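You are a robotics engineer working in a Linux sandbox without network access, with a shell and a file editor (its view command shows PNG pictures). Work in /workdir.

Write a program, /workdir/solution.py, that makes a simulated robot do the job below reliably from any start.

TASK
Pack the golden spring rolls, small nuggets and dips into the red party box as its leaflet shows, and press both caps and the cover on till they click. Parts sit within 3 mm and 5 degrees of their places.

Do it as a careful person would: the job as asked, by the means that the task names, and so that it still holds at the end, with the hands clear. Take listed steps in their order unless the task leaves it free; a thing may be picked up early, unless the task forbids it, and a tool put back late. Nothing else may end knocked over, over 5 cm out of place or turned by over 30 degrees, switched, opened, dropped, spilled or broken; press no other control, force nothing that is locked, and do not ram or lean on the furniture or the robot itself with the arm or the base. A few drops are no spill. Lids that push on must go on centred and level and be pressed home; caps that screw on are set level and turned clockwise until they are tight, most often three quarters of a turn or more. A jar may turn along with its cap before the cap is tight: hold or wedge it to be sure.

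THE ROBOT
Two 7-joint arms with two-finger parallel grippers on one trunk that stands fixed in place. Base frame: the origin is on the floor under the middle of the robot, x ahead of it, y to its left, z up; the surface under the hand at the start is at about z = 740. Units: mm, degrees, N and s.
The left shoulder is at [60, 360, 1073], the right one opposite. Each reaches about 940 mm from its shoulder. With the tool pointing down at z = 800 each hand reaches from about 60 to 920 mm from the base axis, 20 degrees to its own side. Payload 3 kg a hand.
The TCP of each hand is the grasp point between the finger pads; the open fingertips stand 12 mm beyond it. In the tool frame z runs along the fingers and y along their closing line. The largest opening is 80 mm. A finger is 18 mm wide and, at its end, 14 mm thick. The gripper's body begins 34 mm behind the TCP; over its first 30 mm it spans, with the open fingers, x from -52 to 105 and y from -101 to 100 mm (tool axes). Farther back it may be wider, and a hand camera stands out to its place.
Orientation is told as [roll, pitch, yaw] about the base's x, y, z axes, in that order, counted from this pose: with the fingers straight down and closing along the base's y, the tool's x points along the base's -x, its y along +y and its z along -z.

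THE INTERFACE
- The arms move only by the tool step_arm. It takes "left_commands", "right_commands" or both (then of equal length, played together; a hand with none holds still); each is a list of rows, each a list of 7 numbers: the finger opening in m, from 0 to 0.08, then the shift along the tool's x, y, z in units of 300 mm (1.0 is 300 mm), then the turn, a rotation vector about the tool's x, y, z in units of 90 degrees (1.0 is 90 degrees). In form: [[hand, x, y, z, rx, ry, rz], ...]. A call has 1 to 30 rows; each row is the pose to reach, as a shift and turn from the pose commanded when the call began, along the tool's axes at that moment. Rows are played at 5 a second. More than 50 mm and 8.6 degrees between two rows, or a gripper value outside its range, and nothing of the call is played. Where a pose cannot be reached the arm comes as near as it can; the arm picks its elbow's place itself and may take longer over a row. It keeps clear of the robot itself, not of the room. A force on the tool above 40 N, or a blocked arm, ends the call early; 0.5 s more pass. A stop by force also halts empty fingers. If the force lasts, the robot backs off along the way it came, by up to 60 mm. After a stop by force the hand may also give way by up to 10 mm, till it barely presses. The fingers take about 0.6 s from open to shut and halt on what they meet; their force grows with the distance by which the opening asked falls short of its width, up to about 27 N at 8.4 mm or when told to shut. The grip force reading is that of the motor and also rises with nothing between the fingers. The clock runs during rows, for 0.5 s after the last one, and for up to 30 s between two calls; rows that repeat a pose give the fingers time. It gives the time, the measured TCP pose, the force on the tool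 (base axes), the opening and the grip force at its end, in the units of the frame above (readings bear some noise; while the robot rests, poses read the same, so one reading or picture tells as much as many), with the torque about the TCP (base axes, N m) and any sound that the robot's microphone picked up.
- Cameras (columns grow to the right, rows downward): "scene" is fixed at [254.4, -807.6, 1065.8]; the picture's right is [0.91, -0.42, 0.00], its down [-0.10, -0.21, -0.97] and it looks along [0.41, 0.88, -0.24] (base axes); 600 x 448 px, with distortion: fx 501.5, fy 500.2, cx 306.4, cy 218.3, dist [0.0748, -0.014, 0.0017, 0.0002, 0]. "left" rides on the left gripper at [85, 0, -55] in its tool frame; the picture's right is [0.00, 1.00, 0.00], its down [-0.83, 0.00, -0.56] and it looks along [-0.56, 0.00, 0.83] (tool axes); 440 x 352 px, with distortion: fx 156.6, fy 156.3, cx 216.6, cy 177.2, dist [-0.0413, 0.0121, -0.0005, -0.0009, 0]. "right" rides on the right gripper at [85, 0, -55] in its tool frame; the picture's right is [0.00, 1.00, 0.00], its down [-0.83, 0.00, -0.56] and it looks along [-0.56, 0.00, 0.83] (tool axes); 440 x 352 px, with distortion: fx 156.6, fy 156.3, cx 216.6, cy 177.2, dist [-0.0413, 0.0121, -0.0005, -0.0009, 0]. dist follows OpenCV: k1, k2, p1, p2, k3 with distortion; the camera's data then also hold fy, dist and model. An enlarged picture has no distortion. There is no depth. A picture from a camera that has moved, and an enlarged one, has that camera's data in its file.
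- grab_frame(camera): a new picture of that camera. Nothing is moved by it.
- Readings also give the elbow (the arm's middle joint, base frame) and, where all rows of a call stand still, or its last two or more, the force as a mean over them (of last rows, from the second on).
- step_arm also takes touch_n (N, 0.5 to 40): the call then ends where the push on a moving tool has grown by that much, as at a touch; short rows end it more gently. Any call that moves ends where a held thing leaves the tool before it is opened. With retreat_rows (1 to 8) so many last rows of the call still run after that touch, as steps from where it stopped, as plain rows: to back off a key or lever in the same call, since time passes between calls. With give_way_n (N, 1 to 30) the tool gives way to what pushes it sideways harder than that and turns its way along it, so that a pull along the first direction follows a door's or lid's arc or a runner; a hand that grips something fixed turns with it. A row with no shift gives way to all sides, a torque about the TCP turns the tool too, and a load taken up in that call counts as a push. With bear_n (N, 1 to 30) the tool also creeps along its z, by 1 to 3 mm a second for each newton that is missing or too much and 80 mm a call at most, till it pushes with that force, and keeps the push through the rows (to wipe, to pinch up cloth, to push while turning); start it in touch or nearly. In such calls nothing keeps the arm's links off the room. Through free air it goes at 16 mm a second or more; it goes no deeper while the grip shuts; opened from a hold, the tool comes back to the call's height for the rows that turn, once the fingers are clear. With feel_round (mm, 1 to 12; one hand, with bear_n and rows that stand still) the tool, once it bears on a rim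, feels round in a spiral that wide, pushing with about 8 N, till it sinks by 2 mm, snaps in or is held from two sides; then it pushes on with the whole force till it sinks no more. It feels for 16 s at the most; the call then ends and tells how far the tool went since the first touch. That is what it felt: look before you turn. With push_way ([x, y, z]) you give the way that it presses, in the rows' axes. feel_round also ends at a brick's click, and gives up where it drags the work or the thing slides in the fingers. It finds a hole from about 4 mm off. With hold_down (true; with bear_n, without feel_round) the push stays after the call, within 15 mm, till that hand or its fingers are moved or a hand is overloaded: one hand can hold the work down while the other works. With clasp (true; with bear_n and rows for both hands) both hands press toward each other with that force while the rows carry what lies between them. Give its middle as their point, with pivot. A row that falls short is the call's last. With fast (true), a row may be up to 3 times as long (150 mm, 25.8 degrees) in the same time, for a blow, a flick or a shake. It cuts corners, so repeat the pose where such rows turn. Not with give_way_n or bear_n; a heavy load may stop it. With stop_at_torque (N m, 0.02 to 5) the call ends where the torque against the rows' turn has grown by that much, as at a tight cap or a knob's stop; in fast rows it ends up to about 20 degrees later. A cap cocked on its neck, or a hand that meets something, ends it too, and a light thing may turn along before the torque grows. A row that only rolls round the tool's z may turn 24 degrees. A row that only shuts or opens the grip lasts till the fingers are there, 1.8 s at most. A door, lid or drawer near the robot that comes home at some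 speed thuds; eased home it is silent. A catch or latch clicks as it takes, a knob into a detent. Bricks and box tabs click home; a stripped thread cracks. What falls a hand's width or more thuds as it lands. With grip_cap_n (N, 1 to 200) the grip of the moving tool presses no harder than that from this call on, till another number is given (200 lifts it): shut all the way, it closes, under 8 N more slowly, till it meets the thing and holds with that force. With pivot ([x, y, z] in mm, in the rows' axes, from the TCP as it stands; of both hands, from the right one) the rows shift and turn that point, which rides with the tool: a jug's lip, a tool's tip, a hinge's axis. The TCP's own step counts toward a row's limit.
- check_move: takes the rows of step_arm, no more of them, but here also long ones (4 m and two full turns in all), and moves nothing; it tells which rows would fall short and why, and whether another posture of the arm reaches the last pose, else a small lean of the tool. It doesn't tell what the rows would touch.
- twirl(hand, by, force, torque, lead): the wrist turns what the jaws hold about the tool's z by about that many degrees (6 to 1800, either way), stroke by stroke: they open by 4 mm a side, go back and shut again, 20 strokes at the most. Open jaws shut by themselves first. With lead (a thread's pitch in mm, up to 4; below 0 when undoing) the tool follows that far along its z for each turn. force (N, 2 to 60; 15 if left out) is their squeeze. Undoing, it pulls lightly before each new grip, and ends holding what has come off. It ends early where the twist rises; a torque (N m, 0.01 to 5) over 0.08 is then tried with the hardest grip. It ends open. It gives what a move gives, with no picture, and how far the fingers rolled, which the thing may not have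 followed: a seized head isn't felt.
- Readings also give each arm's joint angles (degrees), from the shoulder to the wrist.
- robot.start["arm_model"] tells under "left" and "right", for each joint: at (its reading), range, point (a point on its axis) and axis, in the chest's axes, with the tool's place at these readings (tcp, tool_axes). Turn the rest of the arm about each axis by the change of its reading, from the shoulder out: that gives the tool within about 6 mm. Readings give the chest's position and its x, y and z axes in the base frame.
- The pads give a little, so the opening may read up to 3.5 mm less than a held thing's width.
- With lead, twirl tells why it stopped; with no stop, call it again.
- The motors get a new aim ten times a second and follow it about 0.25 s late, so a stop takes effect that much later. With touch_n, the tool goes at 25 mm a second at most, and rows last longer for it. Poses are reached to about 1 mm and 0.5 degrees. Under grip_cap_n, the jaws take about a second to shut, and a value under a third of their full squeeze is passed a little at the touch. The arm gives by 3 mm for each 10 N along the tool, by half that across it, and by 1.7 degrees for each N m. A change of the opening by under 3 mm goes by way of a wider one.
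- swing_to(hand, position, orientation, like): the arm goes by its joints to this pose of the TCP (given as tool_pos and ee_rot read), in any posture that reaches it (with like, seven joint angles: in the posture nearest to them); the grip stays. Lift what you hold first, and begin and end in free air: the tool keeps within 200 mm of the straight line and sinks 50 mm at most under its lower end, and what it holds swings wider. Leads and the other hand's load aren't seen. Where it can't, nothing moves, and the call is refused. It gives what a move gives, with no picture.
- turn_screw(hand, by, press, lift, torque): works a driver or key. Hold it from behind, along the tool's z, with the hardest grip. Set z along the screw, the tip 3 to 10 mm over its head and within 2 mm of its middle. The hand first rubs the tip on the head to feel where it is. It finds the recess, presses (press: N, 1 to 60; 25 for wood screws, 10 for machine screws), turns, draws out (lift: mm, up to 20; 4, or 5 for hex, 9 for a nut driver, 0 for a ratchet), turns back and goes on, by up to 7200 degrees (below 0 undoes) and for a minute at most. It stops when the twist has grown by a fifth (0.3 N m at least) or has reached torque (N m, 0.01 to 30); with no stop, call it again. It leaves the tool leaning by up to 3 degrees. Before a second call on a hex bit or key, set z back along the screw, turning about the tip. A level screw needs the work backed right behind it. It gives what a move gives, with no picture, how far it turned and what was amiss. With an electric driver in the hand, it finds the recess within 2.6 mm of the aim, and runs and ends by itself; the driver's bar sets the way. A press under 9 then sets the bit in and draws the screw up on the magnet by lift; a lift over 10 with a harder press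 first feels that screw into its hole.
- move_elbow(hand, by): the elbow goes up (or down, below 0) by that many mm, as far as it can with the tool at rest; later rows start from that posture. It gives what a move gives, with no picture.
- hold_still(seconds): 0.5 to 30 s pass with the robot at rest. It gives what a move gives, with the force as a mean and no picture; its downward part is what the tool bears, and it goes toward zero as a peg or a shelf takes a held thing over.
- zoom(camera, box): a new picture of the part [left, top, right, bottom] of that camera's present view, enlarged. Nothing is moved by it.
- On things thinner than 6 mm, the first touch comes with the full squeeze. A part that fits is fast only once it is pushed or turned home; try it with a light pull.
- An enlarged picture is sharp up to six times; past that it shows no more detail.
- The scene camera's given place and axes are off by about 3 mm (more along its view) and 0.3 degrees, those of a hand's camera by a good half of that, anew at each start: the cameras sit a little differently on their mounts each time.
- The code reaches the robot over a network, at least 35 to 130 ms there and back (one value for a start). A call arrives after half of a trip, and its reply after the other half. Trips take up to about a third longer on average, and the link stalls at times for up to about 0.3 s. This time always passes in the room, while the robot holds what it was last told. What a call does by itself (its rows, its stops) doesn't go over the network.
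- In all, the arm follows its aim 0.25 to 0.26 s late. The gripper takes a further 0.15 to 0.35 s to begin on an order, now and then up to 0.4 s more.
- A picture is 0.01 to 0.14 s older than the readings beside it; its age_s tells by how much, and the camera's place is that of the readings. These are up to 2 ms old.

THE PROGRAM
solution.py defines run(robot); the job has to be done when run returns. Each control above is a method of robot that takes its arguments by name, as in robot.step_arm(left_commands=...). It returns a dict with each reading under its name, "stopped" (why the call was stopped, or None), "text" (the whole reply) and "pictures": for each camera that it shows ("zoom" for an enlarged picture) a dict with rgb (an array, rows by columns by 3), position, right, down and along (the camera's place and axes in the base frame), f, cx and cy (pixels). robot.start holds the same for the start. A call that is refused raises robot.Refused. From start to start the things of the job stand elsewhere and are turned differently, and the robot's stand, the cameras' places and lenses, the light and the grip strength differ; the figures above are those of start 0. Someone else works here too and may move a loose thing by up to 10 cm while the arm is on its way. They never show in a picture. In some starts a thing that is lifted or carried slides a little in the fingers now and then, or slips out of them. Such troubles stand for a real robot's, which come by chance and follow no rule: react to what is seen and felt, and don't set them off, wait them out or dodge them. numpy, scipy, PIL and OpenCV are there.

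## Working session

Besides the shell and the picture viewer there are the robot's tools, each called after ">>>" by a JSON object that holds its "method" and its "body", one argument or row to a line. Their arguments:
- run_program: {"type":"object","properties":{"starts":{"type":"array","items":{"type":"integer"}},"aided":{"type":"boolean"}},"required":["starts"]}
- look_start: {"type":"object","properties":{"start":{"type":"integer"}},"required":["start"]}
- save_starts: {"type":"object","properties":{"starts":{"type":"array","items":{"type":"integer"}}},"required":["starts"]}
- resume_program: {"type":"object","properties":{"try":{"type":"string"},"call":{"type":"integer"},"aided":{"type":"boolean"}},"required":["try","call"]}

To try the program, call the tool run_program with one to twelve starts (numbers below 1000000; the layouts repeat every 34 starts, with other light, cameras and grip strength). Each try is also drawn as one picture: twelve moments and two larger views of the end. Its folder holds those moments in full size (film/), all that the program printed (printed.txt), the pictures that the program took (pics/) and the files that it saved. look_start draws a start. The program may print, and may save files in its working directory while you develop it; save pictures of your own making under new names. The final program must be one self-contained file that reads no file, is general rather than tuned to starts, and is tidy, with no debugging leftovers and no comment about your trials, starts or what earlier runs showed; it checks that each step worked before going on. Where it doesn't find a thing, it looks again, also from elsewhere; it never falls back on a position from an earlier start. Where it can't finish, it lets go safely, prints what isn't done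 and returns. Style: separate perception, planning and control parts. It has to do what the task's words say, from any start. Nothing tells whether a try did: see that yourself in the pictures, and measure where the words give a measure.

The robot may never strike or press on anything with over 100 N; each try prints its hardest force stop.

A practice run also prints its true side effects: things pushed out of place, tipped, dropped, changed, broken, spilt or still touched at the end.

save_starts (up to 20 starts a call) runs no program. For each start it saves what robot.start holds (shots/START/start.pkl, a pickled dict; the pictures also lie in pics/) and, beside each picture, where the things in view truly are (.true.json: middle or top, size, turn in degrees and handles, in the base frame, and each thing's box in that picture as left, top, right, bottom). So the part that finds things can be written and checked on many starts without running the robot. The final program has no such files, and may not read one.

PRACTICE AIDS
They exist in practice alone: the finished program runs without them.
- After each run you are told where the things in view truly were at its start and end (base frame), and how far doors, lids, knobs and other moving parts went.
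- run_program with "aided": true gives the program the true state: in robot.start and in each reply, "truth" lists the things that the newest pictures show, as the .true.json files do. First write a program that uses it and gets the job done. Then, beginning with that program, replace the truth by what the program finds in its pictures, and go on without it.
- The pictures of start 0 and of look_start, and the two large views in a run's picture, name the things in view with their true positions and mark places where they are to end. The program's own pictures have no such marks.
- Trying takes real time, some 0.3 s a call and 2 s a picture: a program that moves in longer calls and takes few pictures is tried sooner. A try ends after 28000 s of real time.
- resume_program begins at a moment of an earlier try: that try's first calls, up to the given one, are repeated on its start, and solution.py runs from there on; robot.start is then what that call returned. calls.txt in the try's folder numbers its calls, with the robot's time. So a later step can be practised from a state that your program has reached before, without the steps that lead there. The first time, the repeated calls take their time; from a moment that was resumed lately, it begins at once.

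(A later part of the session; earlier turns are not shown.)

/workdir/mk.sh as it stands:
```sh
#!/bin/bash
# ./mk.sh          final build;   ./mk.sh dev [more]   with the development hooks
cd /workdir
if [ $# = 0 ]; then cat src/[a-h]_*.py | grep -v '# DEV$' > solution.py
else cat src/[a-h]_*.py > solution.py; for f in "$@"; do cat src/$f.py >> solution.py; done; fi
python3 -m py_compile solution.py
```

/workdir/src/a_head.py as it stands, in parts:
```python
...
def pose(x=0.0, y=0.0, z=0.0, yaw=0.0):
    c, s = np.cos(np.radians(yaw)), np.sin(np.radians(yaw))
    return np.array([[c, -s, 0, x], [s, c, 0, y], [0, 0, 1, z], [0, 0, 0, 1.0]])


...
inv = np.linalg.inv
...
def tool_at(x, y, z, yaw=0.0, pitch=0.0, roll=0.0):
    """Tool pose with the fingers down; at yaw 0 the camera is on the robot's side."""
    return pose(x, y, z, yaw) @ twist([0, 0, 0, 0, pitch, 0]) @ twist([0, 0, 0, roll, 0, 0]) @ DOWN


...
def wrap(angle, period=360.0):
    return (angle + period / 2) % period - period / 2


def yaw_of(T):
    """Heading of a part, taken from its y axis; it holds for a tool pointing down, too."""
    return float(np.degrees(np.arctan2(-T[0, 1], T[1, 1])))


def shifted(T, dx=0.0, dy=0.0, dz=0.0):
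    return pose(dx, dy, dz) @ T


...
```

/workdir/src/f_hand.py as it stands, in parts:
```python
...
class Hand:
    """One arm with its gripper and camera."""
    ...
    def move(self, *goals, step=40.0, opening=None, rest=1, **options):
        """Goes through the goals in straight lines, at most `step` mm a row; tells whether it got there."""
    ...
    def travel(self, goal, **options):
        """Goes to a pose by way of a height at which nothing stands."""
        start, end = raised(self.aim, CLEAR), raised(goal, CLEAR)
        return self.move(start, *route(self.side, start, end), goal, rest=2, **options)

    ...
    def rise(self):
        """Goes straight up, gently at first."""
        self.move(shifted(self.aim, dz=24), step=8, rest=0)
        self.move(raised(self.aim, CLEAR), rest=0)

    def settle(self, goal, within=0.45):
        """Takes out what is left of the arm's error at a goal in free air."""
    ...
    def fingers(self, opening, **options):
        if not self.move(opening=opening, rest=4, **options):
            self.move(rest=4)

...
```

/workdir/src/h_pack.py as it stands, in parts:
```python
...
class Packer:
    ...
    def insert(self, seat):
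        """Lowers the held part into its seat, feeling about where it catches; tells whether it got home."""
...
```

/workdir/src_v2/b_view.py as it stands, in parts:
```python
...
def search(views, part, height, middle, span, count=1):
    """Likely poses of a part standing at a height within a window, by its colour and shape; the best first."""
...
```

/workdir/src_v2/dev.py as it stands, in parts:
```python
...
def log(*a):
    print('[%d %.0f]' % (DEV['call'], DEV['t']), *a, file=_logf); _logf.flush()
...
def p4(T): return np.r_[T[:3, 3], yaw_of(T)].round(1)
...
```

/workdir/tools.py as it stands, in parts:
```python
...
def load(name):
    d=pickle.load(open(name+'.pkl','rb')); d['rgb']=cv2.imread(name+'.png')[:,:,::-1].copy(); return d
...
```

```bash
cd /workdir && python3 - <<'E'
import re,glob,numpy as np
from collections import defaultdict
D=defaultdict(list)
for r in sorted(glob.glob('runs/01[4-7]*')):
    cur=None; armed=False; lastT=None
    for l in open(r+'/log.txt'):
        m=re.search(r'== (\w+) .*?\((\S+), (\S+),',l)
        if m: cur=(m[1],m[3] if m[1] in('roll','nugget') else ''); armed=False; continue
        if 'let go' in l: armed=True
        if armed and '  box v' in l:
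            t=[float(x) for x in re.search(r'v\d+ \[(.*?)\]',l)[1].split()]; D[cur].append(t); armed=False
for k,v in D.items():
    v=np.array(v); print(k,len(v),'mean',v.mean(0).round(1),'sd',v.std(0).round(1), 'y:',v[:,1] if k[0]=='roll' and '57' in k[1] else '')
E
python3 - <<'E'
import sys; sys.path.insert(0,'/workdir')
from lib import *
for run in ('017_start70','017_start85','017_start42','017_start72'):
    last=None
    for f in sorted(glob.glob('/workdir/runs/%s/v*.pkl'%run)):
        d=pickle.load(open(f,'rb')); b=[t for t in d['truth'] if 'party box' in t['name'] and 'cover' not in t['name']]
        if b:
            c=(*b[0]['centre'][:2],b[0]['yaw'])
            if c!=last: print(run[-2:],d['call'],d['tag'],c,end=' | '); last=c
    print()
E
```

```text
('divider', '') 34 mean [ 0.1 -0.1  0.   0. ] sd [0.6 0.6 0.  0.1] y: 
('rack', '') 17 mean [-0.2  0.1  0.   0. ] sd [0.5 0.2 0.  0.1] y: 
('roll', '57') 17 mean [-0.5  1.9  0.  -0.5] sd [0.5 1.8 0.  0.5] y: [5.5 0.6 0.4 0.1 1.2 0.5 3.8 0.6 4.4 1.3 3.8 0.7 2.5 0.1 0.7 0.8 5.1]
('roll', '19') 17 mean [-0.1  0.2  0.  -0. ] sd [0.2 0.4 0.  0.1] y: 
('roll', '-57') 17 mean [-0.2 -1.1  0.   0.2] sd [0.5 1.6 0.  0.4] y: [-3.3  0.2  0.1  0.5 -0.1 -0.6 -0.4 -0.3 -3.2  0.6 -4.2 -0.1 -3.7 -1.
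 -0.1  0.1 -2.6]
('roll', '-19') 17 mean [-0.  -0.2  0.  -0. ] sd [0.2 0.4 0.  0.1] y: 
('nugget', '56.7') 34 mean [-0.2 -0.5  0.   0.1] sd [0.5 0.4 0.  0.2] y: 
('nugget', '0') 34 mean [-0.1  0.1  0.   0. ] sd [0.4 0.2 0.  0.1] y: 
('nugget', '-56.7') 34 mean [-0.1  0.1  0.   0. ] sd [0.4 0.3 0.  0.1] y: 
('mustard', '') 21 mean [ 0.2  0.3  0.  -0.1] sd [0.3 0.5 0.  0.1] y: 
('chili', '') 20 mean [-0.1  0.   0.   0. ] sd [0.6 0.2 0.  0.1] y: 
('cap', '') 30 mean [ 0.1 -0.1  0.   0. ] sd [0.7 1.5 0.  0.4] y: 
('cover', '') 14 mean [-0.4  0.2  0.  -0.2] sd [0.6 0.4 0.  0.1] y: 
70 6 survey (562.0, 119.0, -88.0) | 70 70 check divider (562.0, 118.0, -88.0) | 70 118 check rack (562.0, 119.0, -88.0) | 70 149 check roll (563.0, 120.0, -88.0) | 70 171 check roll (564.0, 120.0, -88.0) | 70 237 check roll (560.0, 120.0, -87.0) | 70 375 check nugget (560.0, 121.0, -87.0) | 70 445 check nugget (560.0, 121.0, -88.0) | 70 474 check nugget (560.0, 121.0, -87.0) | 70 694 check cap (560.0, 120.0, -87.0) | 70 737 check roll (560.0, 120.0, -88.0) | 70 762 check roll (560.0, 120.0, -87.0) | 
85 6 survey (573.0, 99.0, -105.0) | 85 147 check roll (578.0, 99.0, -106.0) | 85 244 check roll (575.0, 100.0, -105.0) | 85 297 check roll (575.0, 101.0, -105.0) | 85 358 check nugget (575.0, 100.0, -105.0) | 85 446 check nugget (576.0, 100.0, -105.0) | 85 588 check cap (576.0, 99.0, -105.0) | 85 657 check cap (574.0, 99.0, -105.0) | 85 738 check cover (574.0, 98.0, -105.0) | 
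42 6 survey (604.0, 123.0, -89.0) | 42 122 check rack (604.0, 124.0, -89.0) | 42 149 check roll (607.0, 125.0, -90.0) | 42 189 check roll (608.0, 125.0, -90.0) | 42 258 check roll (603.0, 127.0, -89.0) | 42 674 check cap (602.0, 128.0, -89.0) | 42 762 check cover (602.0, 130.0, -89.0) | 
72 6 survey (618.0, 98.0, -89.0) | 72 74 check divider (618.0, 100.0, -89.0) | 72 96 check divider (615.0, 99.0, -89.0) | 72 234 check roll (614.0, 99.0, -89.0) | 72 442 check nugget (614.0, 100.0, -89.0) | 72 468 check nugget (614.0, 99.0, -89.0) | 72 497 check mustard dip (615.0, 99.0, -88.0) | 72 758 check cover (615.0, 100.0, -88.0) | 
```

```bash
cd /workdir && python3 - <<'E'
import re,glob,numpy as np
for r in sorted(glob.glob('runs/01[4-7]*')):
    cur=None; armed=False; out=[]
    for l in open(r+'/log.txt'):
        m=re.search(r'== (\w+) .*?\((\S+), (\S+),',l)
        if m: cur=m[1]=='roll' and '57' in m[3]; armed=False; continue
        if not cur: continue
        t=float(l.split(']')[0].split()[1])
        if '  gap' in l: g=l.split()[3]
        if 'descend' in l and not armed: d=l.split('descend')[1].strip(); t0=t
        if 'let go' in l: armed=True; lg=l.split('go')[1].strip(); dt=t-t0; c=int(l[1:].split()[0])
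        if armed and '  box v' in l:
            b=re.search(r'v\d+ \[(.*?)\]',l)[1].split()[1]
            T={int(x.split()[0]):float(x.split()[1]) for x in open(r+'/calls.txt') if x[0].isdigit()}
            out.append('%5s g%s go %s dt %.1f'%(b,g,lg,T[c]-T[c-1])); cur=False
    print(r[5:],' | '.join(out))
E
```

```text
014_start42   5.5 g27.8 go 33.9 [0.4 0.1 0.2] dt 1.9 |  -3.3 g27.6 go 32.0 [0.5 1.2 0.2] dt 1.4
014_start43   0.6 g27.9 go 32.0 [-0.4  0.2 -0.2] dt 1.5 |   0.2 g27.6 go 31.9 [-0.6  1.2  0.2] dt 1.4
014_start44   0.4 g27.4 go 31.6 [0.5 0.6 0.7] dt 1.3 |   0.1 g27.9 go 31.6 [ 0.5 -0.7  0. ] dt 1.3
014_start46   0.1 g27.7 go 31.4 [-0.8  0.7 -0.1] dt 1.4 |   0.5 g27.8 go 31.8 [-0.4  0.5 -0.1] dt 1.4
014_start47   1.2 g27.6 go 31.6 [0.3 0.6 0.7] dt 1.3 |  -0.1 g27.6 go 31.7 [-0.1 -0.2  0.3] dt 1.3
014_start50   0.5 g27.8 go 31.7 [0.1 1.5 0.5] dt 1.4 |  -0.6 g27.8 go 31.7 [ 0.3 -0.2 -0.1] dt 1.4
014_start52   3.8 g27.8 go 31.8 [-0.5  0.  -0.2] dt 2.3 |  -0.4 g28.0 go 32.0 [ 1.4  1.2 -0.5] dt 1.5
014_start53   0.6 g27.8 go 31.8 [0.1 0.7 0.1] dt 1.4 |  -0.3 g27.9 go 31.7 [ 0.2 -0.3 -0.4] dt 1.4
015_start42   4.4 g27.6 go 31.9 [ 0.6 -0.2 -0.3] dt 1.9 |  -3.2 g27.5 go 31.8 [ 0.2  0.1 -0.4] dt 2.1
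015_start53   1.3 g27.8 go 31.9 [-0.3  0.1  0.6] dt 1.4 |   0.6 g27.7 go 31.9 [ 0.7 -0.3  0.2] dt 1.4
016_start34 
017_start42   3.8 g27.7 go 32.7 [0.2 0.1 0.5] dt 2.0 |  -4.2 g27.8 go 31.8 [ 0.3  0.2 -0.3] dt 1.4
017_start69   0.7 g27.6 go 31.7 [-0.5  0.3 -0.3] dt 1.4 |  -0.1 g27.8 go 31.7 [-0.4 -0.4 -0.1] dt 1.4
017_start70   2.5 g27.7 go 31.9 [ 0.6  0.8 -0.2] dt 1.4 |  -3.7 g27.9 go 31.8 [0.6 0.2 0.7] dt 1.4
017_start72   0.1 g27.4 go 31.9 [-0.1 -0.2  0.1] dt 1.4 |   -1. g27.9 go 31.8 [ 0.9 -0.2  0.1] dt 1.4
017_start75   0.7 g27.9 go 32.0 [-0.8 -0.5  0.6] dt 1.4 |  -0.1 g27.8 go 31.7 [-0.2  0.1 -0.3] dt 1.3
017_start79 
017_start82   0.8 g27.7 go 32.0 [-0.1  1.1 -1.2] dt 1.4 |   0.1 g27.6 go 31.8 [-1.2 -1.1 -0.5] dt 1.4
017_start85   5.1 g27.8 go 31.8 [ 0.8 -0.7  0.9] dt 1.3 |  -2.6 g27.9 go 31.8 [ 0.2  0.1 -0.6] dt 1.4
```

```bash
cd /workdir && cat > src/x_open.py <<'E'

def run(robot):
    h = Hand(robot, 'right' if robot.start['right_finger_gap'] < 40 else 'left')
    s = h.side
    for cap, op in ((8, 31.5), (8, 31.5), (8, 32.5), (8, 33.5), (8, 30.5), (4, 31.5), (4, 32.5), (14, 31.5), (200, 31.5), (200, 30.5)):
        h.fingers(0, grip_cap_n=cap); g0 = h.gap
        h.opening = op
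        r = robot.step_arm(**{s + '_commands': [[op / 1000, 0.0005, 0, 0, 0, 0, 0]]})
        t0 = r['t']; tr = [(0, r[s + '_finger_gap'])]
        for _ in range(7):
            r = robot.grab_frame(camera=s); tr.append((round(r['t'] - t0, 2), r[s + '_finger_gap']))
        r = robot.step_arm(**{s + '_commands': [[op / 1000, -0.0005, 0, 0, 0, 0, 0]]})
        print(cap, op, g0, ' '.join('%.1f' % g for _, g in tr), tr[-1][0], r[s + '_finger_gap'])
        h.fingers(40)
E
./mk.sh dev x_open
```

```text
(no output)
```

>>> {"method": "resume_program", "body": {
  "try": "017_start70",
  "call": 134
}}

```text
start 70: the program crashed; ended at 275 s after 4 calls; force stops 0; side effects: none; picture: runs/019_start70/film.png
truly, at the start (base frame, mm): party box middle [562.0, 119.0, 766.0], turned -88.0 degrees; gold divider middle [576.0, 342.0, 768.0], turned -99.0 degrees; gold divider middle [572.0, 313.0, 768.0], turned -99.0 degrees; roll rack middle [770.0, 205.0, 749.0], turned -1.0 degrees; golden spring roll middle [585.0, -141.0, 755.0], turned 10.0 degrees; golden spring roll middle [594.0, -188.0, 755.0], turned 5.0 degrees; golden spring roll middle [597.0, -236.0, 755.0], turned 9.0 degrees; golden spring roll middle [606.0, -284.0, 755.0], turned 4.0 degrees; small nugget middle [683.0, -136.0, 754.0], turned 15.0 degrees; small nugget middle [691.0, -200.0, 754.0], turned -3.0 degrees; small nugget middle [699.0, -263.0, 754.0], turned 11.0 degrees; small nugget middle [750.0, -128.0, 754.0], turned 1.0 degrees; small nugget middle [759.0, -191.0, 754.0], turned 19.0 degrees; small nugget middle [767.0, -255.0, 754.0], turned 4.0 degrees; chili dip cup middle [706.0, 57.0, 756.0], turned -111.0 degrees; mustard dip cup middle [804.0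, 17.0, 756.0], turned -100.0 degrees
truly, at the end (base frame, mm): party box middle [562.0, 119.0, 766.0], turned -88.0 degrees; gold divider middle [564.0, 37.0, 766.0], turned -88.0 degrees; gold divider middle [561.0, 151.0, 766.0], turned -88.0 degrees; roll rack middle [555.0, 211.0, 753.0], turned -88.0 degrees; golden spring roll middle [585.0, -141.0, 755.0], turned 10.0 degrees; golden spring roll middle [594.0, -188.0, 755.0], turned 5.0 degrees; golden spring roll middle [597.0, -236.0, 755.0], turned 9.0 degrees; golden spring roll middle [606.0, -284.0, 755.0], turned 4.0 degrees; small nugget middle [683.0, -136.0, 754.0], turned 15.0 degrees; small nugget middle [691.0, -200.0, 754.0], turned -3.0 degrees; small nugget middle [699.0, -263.0, 754.0], turned 11.0 degrees; small nugget middle [750.0, -128.0, 754.0], turned 1.0 degrees; small nugget middle [759.0, -191.0, 754.0], turned 19.0 degrees; small nugget middle [767.0, -255.0, 754.0], turned 4.0 degrees; chili dip cup middle [706.0, 57.0, 756.0], turned -111.0 degrees; mustard dip cup middle [804.0, 17.0, 756.0], turned -100.0 degrees
Traceback (most recent call last):
  File "solution.py", line 1379, in run
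    r = robot.grab_frame(camera=s); tr.append((round(r['t'] - t0, 2), r[s + '_finger_gap']))
                                                     ~^^^^^
KeyError: 't'
```

```bash
cd /workdir && cat > src/x_open.py <<'E'

def run(robot):
    h = Hand(robot, 'right' if robot.start['right_finger_gap'] < 40 else 'left')
    s = h.side; S = []
    for cap, op in ((8, 31.5), (8, 31.5), (8, 32.5), (8, 33.5), (4, 31.5), (200, 31.5)):
        h.fingers(0, grip_cap_n=cap); g0 = h.gap
        h.opening = op
        r = robot.step_arm(**{s + '_commands': [[op / 1000, 0.0005, 0, 0, 0, 0, 0]]})
        t0 = r['t']; tr = [r[s + '_finger_gap']]; ims = []
        for _ in range(6):
            ims.append(robot.grab_frame(camera=s)['pictures'][s]['rgb'][205:235, 150:290])
        r = robot.hold_still(seconds=0.5); tr += [r['t'] - t0, r[s + '_finger_gap']]
        r = robot.step_arm(**{s + '_commands': [[op / 1000, -0.0005, 0, 0, 0, 0, 0]]})
        ims.append(robot.grab_frame(camera=s)['pictures'][s]['rgb'][205:235, 150:290])
        print(cap, op, g0, tr, r[s + '_finger_gap']); S.append(np.vstack(ims))
        h.fingers(40)
    cv2.imwrite('strips.png', cv2.resize(np.hstack(S), None, fx=2, fy=2)[:, :, ::-1])
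E
./mk.sh dev x_open
```

```text
(no output)
```

>>> {"method": "resume_program", "body": {
  "try": "017_start70",
  "call": 134
}}

```text
start 70: the program ran to its end; ended at 321 s after 73 calls; force stops 0; side effects: none; picture: runs/020_start70/film.png
truly, at the start (base frame, mm): party box middle [562.0, 119.0, 766.0], turned -88.0 degrees; gold divider middle [576.0, 342.0, 768.0], turned -99.0 degrees; gold divider middle [572.0, 313.0, 768.0], turned -99.0 degrees; roll rack middle [770.0, 205.0, 749.0], turned -1.0 degrees; golden spring roll middle [585.0, -141.0, 755.0], turned 10.0 degrees; golden spring roll middle [594.0, -188.0, 755.0], turned 5.0 degrees; golden spring roll middle [597.0, -236.0, 755.0], turned 9.0 degrees; golden spring roll middle [606.0, -284.0, 755.0], turned 4.0 degrees; small nugget middle [683.0, -136.0, 754.0], turned 15.0 degrees; small nugget middle [691.0, -200.0, 754.0], turned -3.0 degrees; small nugget middle [699.0, -263.0, 754.0], turned 11.0 degrees; small nugget middle [750.0, -128.0, 754.0], turned 1.0 degrees; small nugget middle [759.0, -191.0, 754.0], turned 19.0 degrees; small nugget middle [767.0, -255.0, 754.0], turned 4.0 degrees; chili dip cup middle [706.0, 57.0, 756.0], turned -111.0 degrees; mustard dip cup middle [804.0, 17.0, 756.0], turned -100.0 degrees
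truly, at the end (base frame, mm): party box middle [562.0, 119.0, 766.0], turned -88.0 degrees; gold divider middle [564.0, 37.0, 766.0], turned -88.0 degrees; gold divider middle [561.0, 151.0, 766.0], turned -88.0 degrees; roll rack middle [555.0, 211.0, 753.0], turned -88.0 degrees; golden spring roll middle [585.0, -141.0, 755.0], turned 10.0 degrees; golden spring roll middle [594.0, -191.0, 755.0], turned 7.0 degrees; golden spring roll middle [597.0, -236.0, 755.0], turned 9.0 degrees; golden spring roll middle [606.0, -283.0, 755.0], turned 4.0 degrees; small nugget middle [683.0, -136.0, 754.0], turned 15.0 degrees; small nugget middle [691.0, -200.0, 754.0], turned -3.0 degrees; small nugget middle [699.0, -263.0, 754.0], turned 11.0 degrees; small nugget middle [750.0, -128.0, 754.0], turned 1.0 degrees; small nugget middle [759.0, -191.0, 754.0], turned 19.0 degrees; small nugget middle [767.0, -254.0, 754.0], turned 4.0 degrees; chili dip cup middle [706.0, 57.0, 756.0], turned -111.0 degrees; mustard dip cup middle [804.0, 17.0, 756.0], turned -100.0 degrees
8 31.5 28.0 [31.6, 2.0, 31.6] 31.6
8 31.5 27.8 [31.8, 1.900000000000034, 31.8] 31.8
8 32.5 27.8 [32.8, 1.900000000000034, 32.8] 32.8
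8 33.5 27.7 [35.5, 1.900000000000034, 34.0] 34.0
4 31.5 28.3 [31.2, 1.8999999999999773, 31.2] 31.2
200 31.5 27.5 [31.3, 1.900000000000034, 31.3] 31.3
```

View /workdir/runs/020_start70/strips.png

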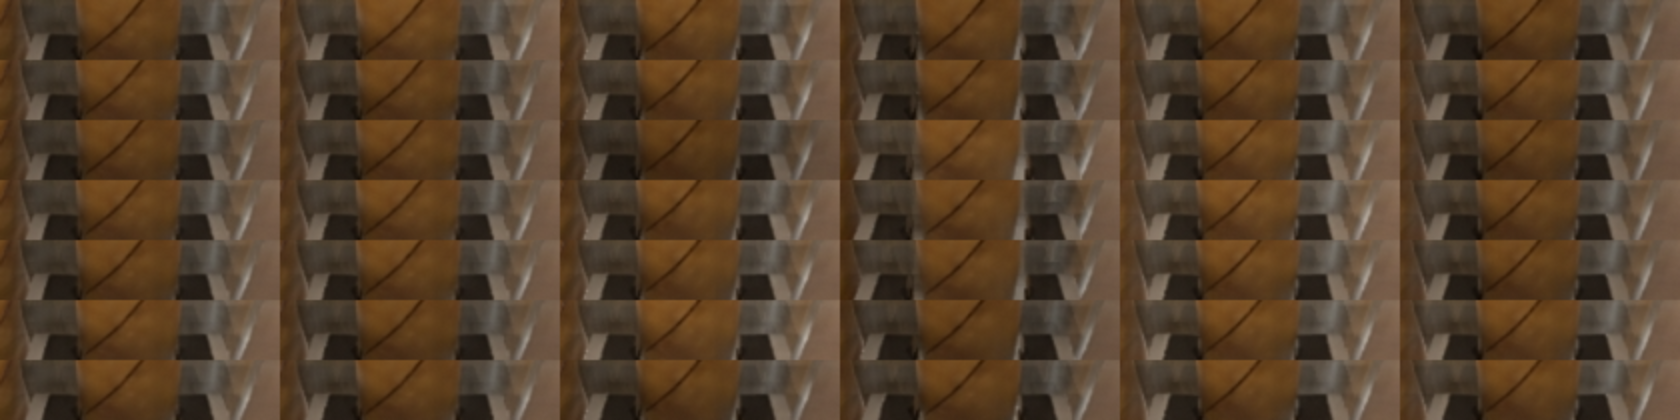

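```bash
cd /workdir && head -30 runs/020_start70/calls.txt | tr '\n' ';'; tail -n +135 runs/020_start70/calls.txt | head -30 | tr '\n' ';'; for r in runs/01[57]*; do echo $r $(grep -h "let go" $r/log.txt | awk '{printf "%s ",$5}'); done
```

```text
1 0.1 s grab_frame;2 0.3 s grab_frame;3 3.8 s step_arm;4 4.8 s swing_to;5 6.9 s step_arm;6 7.0 s zoom;7 9.5 s step_arm;8 9.6 s zoom;9 13.3 s step_arm;10 14.3 s swing_to;11 18.4 s step_arm;12 18.5 s zoom;13 21.0 s step_arm;14 21.1 s zoom;15 24.4 s step_arm;16 24.5 s zoom;17 27.0 s step_arm;18 27.1 s zoom;19 34.2 s step_arm;20 34.3 s grab_frame;21 38.4 s step_arm;22 39.2 s swing_to;23 43.7 s step_arm;24 43.8 s grab_frame;25 46.1 s step_arm;26 46.2 s grab_frame;27 48.5 s step_arm;28 48.6 s grab_frame;29 52.7 s step_arm;30 52.8 s grab_frame;135 271.8 s grab_frame;136 273.2 s step_arm;137 274.7 s step_arm;138 274.9 s grab_frame;139 275.0 s grab_frame;140 275.1 s grab_frame;141 275.3 s grab_frame;142 275.4 s grab_frame;143 275.5 s grab_frame;144 276.7 s hold_still;145 277.5 s step_arm;146 277.6 s grab_frame;147 279.5 s step_arm;148 281.9 s step_arm;149 283.2 s step_arm;150 283.3 s grab_frame;151 283.5 s grab_frame;152 283.6 s grab_frame;153 283.7 s grab_frame;154 283.9 s grab_frame;155 284.0 s grab_frame;156 285.1 s hold_still;157 286.0 s step_arm;158 286.1 s grab_frame;159 287.7 s step_arm;160 290.2 s step_arm;161 291.2 s step_arm;162 291.3 s grab_frame;163 291.4 s grab_frame;164 291.6 s grab_frame;runs/015_start42 13.5 13.4 59.7 31.9 31.7 31.8 31.8 47.1 46.3 46.4 46.4 46.5 46.3 54.2 53.6 59.3 59.0
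runs/015_start53 13.5 13.6 59.6 31.9 31.7 31.9 31.8 45.9 46.5 45.7 46.4 45.5 45.5 53.0 53.6 59.5 58.6 59.2 59.0 30.0
runs/017_start42 13.5 13.5 60.0 32.7 33.8 31.8 33.4 46.7 46.5 46.0 46.5 46.4 46.4 55.6 53.2 58.7 58.9 67.7 58.7 29.7
runs/017_start69 14.4 13.6 59.4 31.7 31.8 31.7 31.7 46.4 46.3 46.3 46.3 46.4 46.7 53.2 53.4 53.0 58.9 59.1 61.7 64.4 29.9
runs/017_start70 13.4 13.7 60.1 31.9 31.5 31.8 31.8 47.4 46.5 46.4 46.3 46.3 46.5 53.1 55.2 53.2 59.6 59.4 58.9 58.5 29.8
runs/017_start72 13.3 13.6 60.0 31.9 31.8 31.8 31.7 46.2 46.4 47.3 46.4 46.4 45.5 54.7 53.4 53.1 59.7 59.5 59.4 59.5 29.8
runs/017_start75 14.3 14.7 59.7 32.0 31.6 31.7 32.0 46.5 46.3 46.4 46.3 46.6 46.4 52.8 53.4 60.0 59.5
runs/017_start79 13.5
runs/017_start82 14.4 14.5 59.8 32.0 32.0 31.8 31.7 46.6 46.5 46.5 46.6 46.7 46.2 53.0 53.1 53.0 59.6 59.0 59.7 59.0 29.8
runs/017_start85 13.6 13.6 59.9 31.8 31.6 31.8 31.0 46.3 46.3 46.3 46.1 45.8 45.7 52.8 53.0 53.5 59.7 60.8 59.3 30.0
```

```bash
cd /workdir && cat > src/x_open.py <<'E'

def run(robot):
    h = Hand(robot, 'right' if robot.start['right_finger_gap'] < 40 else 'left')
    s = h.side
    def width():
        im = robot.grab_frame(camera=s)['pictures'][s]['rgb'][226:231, 150:290].astype(float).mean(0)
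        d = np.flatnonzero(im.max(1) < 40); return d[-1] - d[0] if len(d) else 0
    k = 1
    for cap, op in [(8, 31.5)] * 4 + [(8, 33.5)] * 3 + [(200, 31.5)] * 4 + [(3, 31.5)] * 3:
        h.fingers(0, grip_cap_n=cap); g0 = h.gap; w0 = width()
        h.opening = op; k = -k
        r = robot.step_arm(**{s + '_commands': [[op / 1000, k * 0.008, 0, 0, 0, 0, 0]]})
        t0 = r['t']; tr = [r[s + '_finger_gap']]; W = [int(width() - w0) for _ in range(8)]
        r = robot.hold_still(seconds=0.5); tr += [round(r['t'] - t0, 1), r[s + '_finger_gap']]
        print(cap, op, g0, tr, W)
E
./mk.sh dev x_open
```

```text
(no output)
```

>>> {"method": "resume_program", "body": {
  "try": "017_start70",
  "call": 134
}}

```text
start 70: the program ran to its end; ended at 354 s after 170 calls; force stops 0; side effects: none; picture: runs/021_start70/film.png
truly, at the start (base frame, mm): party box middle [562.0, 119.0, 766.0], turned -88.0 degrees; gold divider middle [576.0, 342.0, 768.0], turned -99.0 degrees; gold divider middle [572.0, 313.0, 768.0], turned -99.0 degrees; roll rack middle [770.0, 205.0, 749.0], turned -1.0 degrees; golden spring roll middle [585.0, -141.0, 755.0], turned 10.0 degrees; golden spring roll middle [594.0, -188.0, 755.0], turned 5.0 degrees; golden spring roll middle [597.0, -236.0, 755.0], turned 9.0 degrees; golden spring roll middle [606.0, -284.0, 755.0], turned 4.0 degrees; small nugget middle [683.0, -136.0, 754.0], turned 15.0 degrees; small nugget middle [691.0, -200.0, 754.0], turned -3.0 degrees; small nugget middle [699.0, -263.0, 754.0], turned 11.0 degrees; small nugget middle [750.0, -128.0, 754.0], turned 1.0 degrees; small nugget middle [759.0, -191.0, 754.0], turned 19.0 degrees; small nugget middle [767.0, -255.0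, 754.0], turned 4.0 degrees; chili dip cup middle [706.0, 57.0, 756.0], turned -111.0 degrees; mustard dip cup middle [804.0, 17.0, 756.0], turned -100.0 degrees
truly, at the end (base frame, mm): party box middle [562.0, 119.0, 766.0], turned -88.0 degrees; gold divider middle [564.0, 37.0, 766.0], turned -88.0 degrees; gold divider middle [561.0, 151.0, 766.0], turned -88.0 degrees; roll rack middle [555.0, 211.0, 753.0], turned -88.0 degrees; golden spring roll middle [588.0, -141.0, 755.0], turned 10.0 degrees; golden spring roll middle [594.0, -191.0, 755.0], turned 8.0 degrees; golden spring roll middle [597.0, -236.0, 755.0], turned 9.0 degrees; golden spring roll middle [606.0, -283.0, 755.0], turned 4.0 degrees; small nugget middle [683.0, -136.0, 754.0], turned 15.0 degrees; small nugget middle [691.0, -199.0, 754.0], turned -3.0 degrees; small nugget middle [699.0, -263.0, 754.0], turned 11.0 degrees; small nugget middle [750.0, -127.0, 754.0], turned 1.0 degrees; small nugget middle [758.0, -190.0, 754.0], turned 19.0 degrees; small nugget middle [767.0, -254.0, 754.0], turned 4.0 degrees; chili dip cup middle [706.0, 57.0, 756.0], turned -111.0 degrees; mustard dip cup middle [804.0, 17.0, 756.0], turned -100.0 degrees
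8 31.5 28.0 [31.8, 2.2, 31.8] [6, 6, 6, 6, 6, 7, 6, 6]
8 31.5 27.8 [36.1, 2.3, 31.3] [10, 5, 4, 4, 5, 6, 5, 5]
8 31.5 27.9 [31.7, 2.1, 31.7] [5, 6, 5, 5, -17, 6, 6, 6]
8 31.5 27.8 [31.8, 2.2, 31.8] [6, 6, -3, 6, 6, 6, 4, 6]
8 33.5 28.0 [33.5, 2.2, 33.5] [15, 15, 11, -6, 12, 10, 13, 17]
8 33.5 27.6 [33.6, 2.2, 33.6] [10, 7, 10, 8, 10, 6, 8, 7]
8 33.5 27.9 [33.7, 2.2, 33.7] [-1, 10, 9, 9, 12, 12, 11, 9]
200 31.5 27.3 [31.4, 2.2, 31.4] [7, 6, 5, 7, 7, 7, 5, 5]
200 31.5 27.2 [31.3, 2.2, 31.3] [4, 4, 4, 6, 5, 4, 4, 5]
200 31.5 27.2 [31.4, 2.3, 31.4] [7, -3, 6, 7, 6, 8, 8, 7]
200 31.5 27.3 [31.3, 2.5, 31.3] [6, 5, 5, 4, 6, 4, 4, 4]
3 31.5 28.2 [31.5, 2.2, 31.5] [23, 24, 23, 23, 23, 23, 22, 23]
3 31.5 28.2 [31.6, 2.2, 31.6] [4, 6, 6, -5, 5, -6, 4, 5]
3 31.5 28.0 [38.1, 2.3, 32.1] [10, -3, 18, 7, 1, 8, 10, 0]
```

```bash
cd /workdir && cat > src/x_open.py <<'E'

def run(robot):
    h = Hand(robot, 'right')
    s = h.side
    def rolls(): return [t for t in robot.grab_frame(camera='right')['truth'] if 'spring' in t['name']]
    def near(p): return min(rolls(), key=lambda t: np.hypot(*(np.array(t['centre'][:2]) - p)))
    h.opening = 0; h.rise(); h.travel(tool_at(450, -300, 800)); h.move(tool_at(450, -300, 760.5), step=8); h.fingers(40); h.rise()
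    h.travel(tool_at(594, -188, 860)); t = near((594, -188)); T = tool_at(*t['centre'][:2], 764, t['yaw'])
    h.travel(shifted(T, dz=30), opening=34); h.move(T, step=5); h.fingers(0, grip_cap_n=8); h.rise()
    y = -348
    h.travel(tool_at(450, y, 800)); h.move(tool_at(450, y, 760.5), step=8)
    y += 2
    def row(op): return [op / 1000, 0, 0, 0, 0, 0, 0]
    V = {'as now': lambda: robot.step_arm(right_commands=[row(31.5)] * 5),
         'cap lifted with it': lambda: robot.step_arm(right_commands=[row(31.5)] * 5, grip_cap_n=200),
         'shut row first': lambda: robot.step_arm(right_commands=[row(0)] + [row(31.5)] * 5),
         'cap 16 with it': lambda: robot.step_arm(right_commands=[row(31.5)] * 5, grip_cap_n=16),
         'lifted before': lambda: (h.fingers(0, grip_cap_n=200), robot.step_arm(right_commands=[row(31.5)] * 5))[1],
         }
    R = {k: [] for k in V}
    for n in range(6):
        for k, f in V.items():
            y += 7
            h.move(tool_at(450, y + 3, 760.5), step=3); h.move(tool_at(450, y, 760.5), step=3); h.settle(tool_at(450, y, 760.5))
            a = near((450, y + 45))['centre'][1]; t0 = robot.hold_still(seconds=0.5)['t']
            r = f()
            robot.hold_still(seconds=0.5)
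            R[k].append('%d(%.1f %.1fs)' % (near((450, y + 45))['centre'][1] - a, r['right_finger_gap'], r['t'] - t0))
            h.fingers(0, grip_cap_n=8)
    for k in R: print(k, *R[k])
E
./mk.sh dev x_open
```

```text
(no output)
```

>>> {"method": "resume_program", "body": {
  "try": "017_start70",
  "call": 134,
  "aided": true
}}

```text
start 70: the program ran to its end; ended at 673 s after 333 calls; force stops 0; side effects: party roll is still touched; picture: runs/022_start70/film.png
truly, at the start (base frame, mm): party box middle [562.0, 119.0, 766.0], turned -88.0 degrees; gold divider middle [576.0, 342.0, 768.0], turned -99.0 degrees; gold divider middle [572.0, 313.0, 768.0], turned -99.0 degrees; roll rack middle [770.0, 205.0, 749.0], turned -1.0 degrees; golden spring roll middle [585.0, -141.0, 755.0], turned 10.0 degrees; golden spring roll middle [594.0, -188.0, 755.0], turned 5.0 degrees; golden spring roll middle [597.0, -236.0, 755.0], turned 9.0 degrees; golden spring roll middle [606.0, -284.0, 755.0], turned 4.0 degrees; small nugget middle [683.0, -136.0, 754.0], turned 15.0 degrees; small nugget middle [691.0, -200.0, 754.0], turned -3.0 degrees; small nugget middle [699.0, -263.0, 754.0], turned 11.0 degrees; small nugget middle [750.0, -128.0, 754.0], turned 1.0 degrees; small nugget middle [759.0, -191.0, 754.0], turned 19.0 degrees; small nugget middle [767.0, -255.0, 754.0], turned 4.0 degrees; chili dip cup middle [706.0, 57.0, 756.0], turned -111.0 degrees; mustard dip cup middle [804.0, 17.0, 756.0], turned -100.0 degrees
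truly, at the end (base frame, mm): party box middle [562.0, 119.0, 766.0], turned -88.0 degrees; gold divider middle [564.0, 37.0, 766.0], turned -88.0 degrees; gold divider middle [561.0, 151.0, 766.0], turned -88.0 degrees; roll rack middle [555.0, 211.0, 753.0], turned -88.0 degrees; golden spring roll middle [585.0, -142.0, 756.0], turned 10.0 degrees; golden spring roll middle [594.0, -188.0, 755.0], turned 5.0 degrees; golden spring roll middle [597.0, -236.0, 755.0], turned 9.0 degrees; golden spring roll middle [606.0, -284.0, 755.0], turned 4.0 degrees; small nugget middle [683.0, -136.0, 754.0], turned 15.0 degrees; small nugget middle [691.0, -200.0, 754.0], turned -3.0 degrees; small nugget middle [699.0, -263.0, 754.0], turned 11.0 degrees; small nugget middle [750.0, -128.0, 754.0], turned 1.0 degrees; small nugget middle [759.0, -191.0, 754.0], turned 19.0 degrees; small nugget middle [767.0, -255.0, 754.0], turned 4.0 degrees; chili dip cup middle [706.0, 57.0, 756.0], turned -111.0 degrees; mustard dip cup middle [804.0, 17.0, 756.0], turned -100.0 degrees
as now 0(31.9 2.2s) 0(31.9 2.1s) 0(32.1 2.0s) 0(32.1 2.0s) 0(32.0 2.0s) 0(31.6 2.0s)
cap lifted with it 0(31.9 2.0s) 0(32.1 2.0s) 0(31.7 2.2s) 0(31.0 2.3s) 0(32.0 2.2s) 0(32.2 2.0s)
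shut row first 0(32.1 2.2s) 0(31.7 2.4s) 0(32.0 2.2s) -1(31.8 2.2s) -1(31.0 2.2s) -1(32.2 2.2s)
cap 16 with it 0(31.8 2.1s) 0(32.1 2.1s) 0(31.9 2.0s) 0(31.3 2.1s) 0(32.0 2.1s) 0(32.2 2.0s)
lifted before 0(30.8 3.5s) 0(32.1 3.4s) 0(32.0 3.6s) 0(31.8 3.6s) 0(32.1 3.4s) 0(32.0 3.5s)
```

```bash
cd /workdir && sed -i "s/h = Hand(robot, 'right')/h = Hand(robot, 'left')/; s/camera='right'/camera='left'/; s/right_commands/left_commands/g; s/right_finger_gap/left_finger_gap/; s/450/410/g; s/-300/-170/g; s/-348/-218/" src/x_open.py && ./mk.sh dev x_open
```

```text
(no output)
```

>>> {"method": "resume_program", "body": {
  "try": "017_start70",
  "call": 134,
  "aided": true
}}

```text
start 70: the program ran to its end; ended at 623 s after 300 calls; force stops 0; side effects: party roll is still touched; picture: runs/023_start70/film.png
truly, at the start (base frame, mm): party box middle [562.0, 119.0, 766.0], turned -88.0 degrees; gold divider middle [576.0, 342.0, 768.0], turned -99.0 degrees; gold divider middle [572.0, 313.0, 768.0], turned -99.0 degrees; roll rack middle [770.0, 205.0, 749.0], turned -1.0 degrees; golden spring roll middle [585.0, -141.0, 755.0], turned 10.0 degrees; golden spring roll middle [594.0, -188.0, 755.0], turned 5.0 degrees; golden spring roll middle [597.0, -236.0, 755.0], turned 9.0 degrees; golden spring roll middle [606.0, -284.0, 755.0], turned 4.0 degrees; small nugget middle [683.0, -136.0, 754.0], turned 15.0 degrees; small nugget middle [691.0, -200.0, 754.0], turned -3.0 degrees; small nugget middle [699.0, -263.0, 754.0], turned 11.0 degrees; small nugget middle [750.0, -128.0, 754.0], turned 1.0 degrees; small nugget middle [759.0, -191.0, 754.0], turned 19.0 degrees; small nugget middle [767.0, -255.0, 754.0], turned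 4.0 degrees; chili dip cup middle [706.0, 57.0, 756.0], turned -111.0 degrees; mustard dip cup middle [804.0, 17.0, 756.0], turned -100.0 degrees
truly, at the end (base frame, mm): party box middle [562.0, 119.0, 766.0], turned -88.0 degrees; gold divider middle [564.0, 37.0, 766.0], turned -88.0 degrees; gold divider middle [561.0, 151.0, 766.0], turned -88.0 degrees; roll rack middle [555.0, 211.0, 753.0], turned -88.0 degrees; golden spring roll middle [409.0, 44.0, 751.0], turned 0.0 degrees; golden spring roll middle [410.0, -6.0, 751.0], turned 0.0 degrees; golden spring roll middle [597.0, -236.0, 755.0], turned 9.0 degrees; golden spring roll middle [606.0, -284.0, 755.0], turned 4.0 degrees; small nugget middle [683.0, -136.0, 754.0], turned 15.0 degrees; small nugget middle [691.0, -200.0, 754.0], turned -3.0 degrees; small nugget middle [699.0, -263.0, 754.0], turned 11.0 degrees; small nugget middle [750.0, -128.0, 754.0], turned 1.0 degrees; small nugget middle [759.0, -191.0, 754.0], turned 19.0 degrees; small nugget middle [767.0, -255.0, 754.0], turned 4.0 degrees; chili dip cup middle [706.0, 57.0, 756.0], turned -111.0 degrees; mustard dip cup middle [804.0, 17.0, 756.0], turned -100.0 degrees
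as now 5(31.2 2.2s) 7(31.8 2.3s) 3(31.4 1.7s) 5(31.8 1.7s) 6(31.3 2.2s) 5(31.3 2.1s)
cap lifted with it 2(31.5 1.7s) 0(31.7 1.6s) 0(32.0 1.6s) 4(31.7 1.6s) 0(31.7 1.6s) 0(31.8 1.6s)
shut row first 2(32.1 1.9s) 3(32.6 2.5s) 5(31.8 2.3s) 1(31.7 1.9s) 5(32.0 2.4s) 7(31.5 2.4s)
cap 16 with it 5(31.6 2.1s) 0(31.7 1.6s) 0(31.6 1.7s) 5(31.8 2.6s) 5(31.8 2.2s) 0(31.8 1.7s)
lifted before 4(31.4 3.6s) 0(31.4 3.4s) 7(31.3 3.5s) 4(31.6 3.3s) 5(31.2 3.5s) 5(31.4 3.4s)
```

```bash
cd /workdir && cat > src/x_open.py <<'E'

def run(robot):
    h = Hand(robot, 'left')
    def truth(): return robot.grab_frame(camera='left')['truth']
    def near(p, name='spring'): return min([t for t in truth() if name in t['name']], key=lambda t: np.hypot(*(np.array(t['centre'][:2]) - p)))
    h.opening = 0; h.rise(); h.travel(tool_at(560, 211, 860, 2))
    rng = np.random.default_rng(1)
    for n in range(24):
        k = near((560, 211), 'rack'); R = pose(*k['centre'][:2], 740, k['yaw'])
        err = [0, 1, -1, 2, -2, 0][n % 6]
        seat = R @ pose(0, 19 + err, 11.5)
        if n == 0: flip = 0 if abs(wrap(yaw_of(h.pose) - yaw_of(seat))) < 90 else 180; print(k, p4(seat))
        T = seat @ tool_at(0, 0, 20 + 33.5, flip)
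        h.travel(shifted(T, dz=10)); h.move(T, step=3); h.settle(T)
        h.fingers(36 if n >= 12 else 32); h.move(shifted(T, dz=30))
        t = near(seat[:2, 3]); e = p4(inv(R) @ pose(*t['centre'], t['yaw'])); k2 = near((560, 211), 'rack')
        print(err, 'x %.1f y %.1f z %.0f yaw %.0f t%d' % (e[0], e[1] - 19, e[2], wrap(e[3], 180), t['tilt']), k2['centre'][:2], end=' | ' if n % 2 == 0 else '\n')
        G = pose(*t['centre'][:2], 751.5, yaw_of(seat)) @ tool_at(0, 0, 20, flip)
        h.move(shifted(G, dz=20), opening=40); h.move(G, step=4); h.settle(G); h.fingers(0, grip_cap_n=8); h.move(shifted(G, dz=40), step=8)
E
./mk.sh dev x_open
```

```text
(no output)
```

>>> {"method": "resume_program", "body": {
  "try": "017_start70",
  "call": 134,
  "aided": true
}}

```text
start 70: the program ran to its end; ended at 728 s after 360 calls; force stops 0; side effects: party roll is still touched; picture: runs/024_start70/film.png
truly, at the start (base frame, mm): party box middle [562.0, 119.0, 766.0], turned -88.0 degrees; gold divider middle [576.0, 342.0, 768.0], turned -99.0 degrees; gold divider middle [572.0, 313.0, 768.0], turned -99.0 degrees; roll rack middle [770.0, 205.0, 749.0], turned -1.0 degrees; golden spring roll middle [585.0, -141.0, 755.0], turned 10.0 degrees; golden spring roll middle [594.0, -188.0, 755.0], turned 5.0 degrees; golden spring roll middle [597.0, -236.0, 755.0], turned 9.0 degrees; golden spring roll middle [606.0, -284.0, 755.0], turned 4.0 degrees; small nugget middle [683.0, -136.0, 754.0], turned 15.0 degrees; small nugget middle [691.0, -200.0, 754.0], turned -3.0 degrees; small nugget middle [699.0, -263.0, 754.0], turned 11.0 degrees; small nugget middle [750.0, -128.0, 754.0], turned 1.0 degrees; small nugget middle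 [759.0, -191.0, 754.0], turned 19.0 degrees; small nugget middle [767.0, -255.0, 754.0], turned 4.0 degrees; chili dip cup middle [706.0, 57.0, 756.0], turned -111.0 degrees; mustard dip cup middle [804.0, 17.0, 756.0], turned -100.0 degrees
truly, at the end (base frame, mm): party box middle [562.0, 119.0, 766.0], turned -88.0 degrees; gold divider middle [564.0, 37.0, 766.0], turned -88.0 degrees; gold divider middle [561.0, 151.0, 766.0], turned -88.0 degrees; roll rack middle [556.0, 211.0, 753.0], turned -88.0 degrees; golden spring roll middle [575.0, 211.0, 803.0], turned 92.0 degrees; golden spring roll middle [594.0, -188.0, 755.0], turned 5.0 degrees; golden spring roll middle [597.0, -236.0, 755.0], turned 9.0 degrees; golden spring roll middle [606.0, -284.0, 755.0], turned 4.0 degrees; small nugget middle [683.0, -136.0, 754.0], turned 15.0 degrees; small nugget middle [691.0, -200.0, 754.0], turned -3.0 degrees; small nugget middle [699.0, -263.0, 754.0], turned 11.0 degrees; small nugget middle [750.0, -128.0, 754.0], turned 1.0 degrees; chili dip cup middle [706.0, 57.0, 756.0], turned -111.0 degrees; mustard dip cup middle [804.0, 17.0, 756.0], turned -100.0 degrees; dip cup cap middle [886.0, -157.0, 745.0], turned -91.0 degrees; dip cup cap middle [892.0, -265.0, 745.0], turned -89.0 degrees
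{'name': 'roll rack', 'centre': [555.0, 211.0, 753.0], 'size': [109.0, 156.0, 18.0], 'yaw': -88.0, 'tilt': 0, 'foot_top_z': [744.0, 762.0]} [574.  211.7 751.5 -88. ]
0 x 0.7 y 0.0 z 23 yaw 0 t0 [555.0, 211.0] | 1 x 0.7 y 0.0 z 23 yaw 0 t0 [555.0, 211.0]
-1 x -0.4 y -1.0 z 23 yaw 0 t0 [555.0, 211.0] | 2 x 0.7 y 1.0 z 24 yaw 0 t4 [555.0, 211.0]
-2 x -0.4 y -1.0 z 23 yaw 0 t0 [555.0, 211.0] | 0 x -0.3 y 0.0 z 23 yaw 0 t0 [555.0, 211.0]
0 x 0.6 y -1.0 z 23 yaw 1 t0 [554.0, 211.0] | 1 x -1.3 y 0.1 z 23 yaw 1 t0 [554.0, 211.0]
-1 x -0.3 y 1.0 z 23 yaw 1 t0 [554.0, 211.0] | 2 x 0.7 y 1.0 z 23 yaw -1 t0 [555.0, 211.0]
-2 x -0.4 y -2.0 z 24 yaw 0 t2 [554.0, 211.0] | 0 x 0.7 y 0.0 z 23 yaw 0 t0 [554.0, 211.0]
0 x -0.3 y 0.0 z 23 yaw 0 t0 [554.0, 211.0] | 1 x 0.7 y 1.0 z 23 yaw 0 t0 [554.0, 211.0]
-1 x 0.7 y 0.0 z 23 yaw 0 t0 [554.0, 211.0] | 2 x 0.7 y 1.0 z 23 yaw 0 t0 [554.0, 211.0]
-2 x -1.3 y 0.1 z 23 yaw 0 t0 [554.0, 211.0] | 0 x 0.7 y 0.0 z 23 yaw 0 t0 [555.0, 211.0]
0 x -0.3 y 0.0 z 23 yaw 0 t0 [555.0, 211.0] | 1 x 0.7 y 1.0 z 23 yaw 0 t0 [555.0, 211.0]
-1 x -0.3 y 1.0 z 23 yaw 0 t0 [555.0, 211.0] | 2 x 0.7 y 1.0 z 24 yaw 0 t3 [556.0, 211.0]
-2 x -0.4 y -1.0 z 23 yaw 0 t0 [556.0, 211.0] | 0 x 0.7 y 0.0 z 23 yaw -1 t0 [556.0, 211.0]
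```

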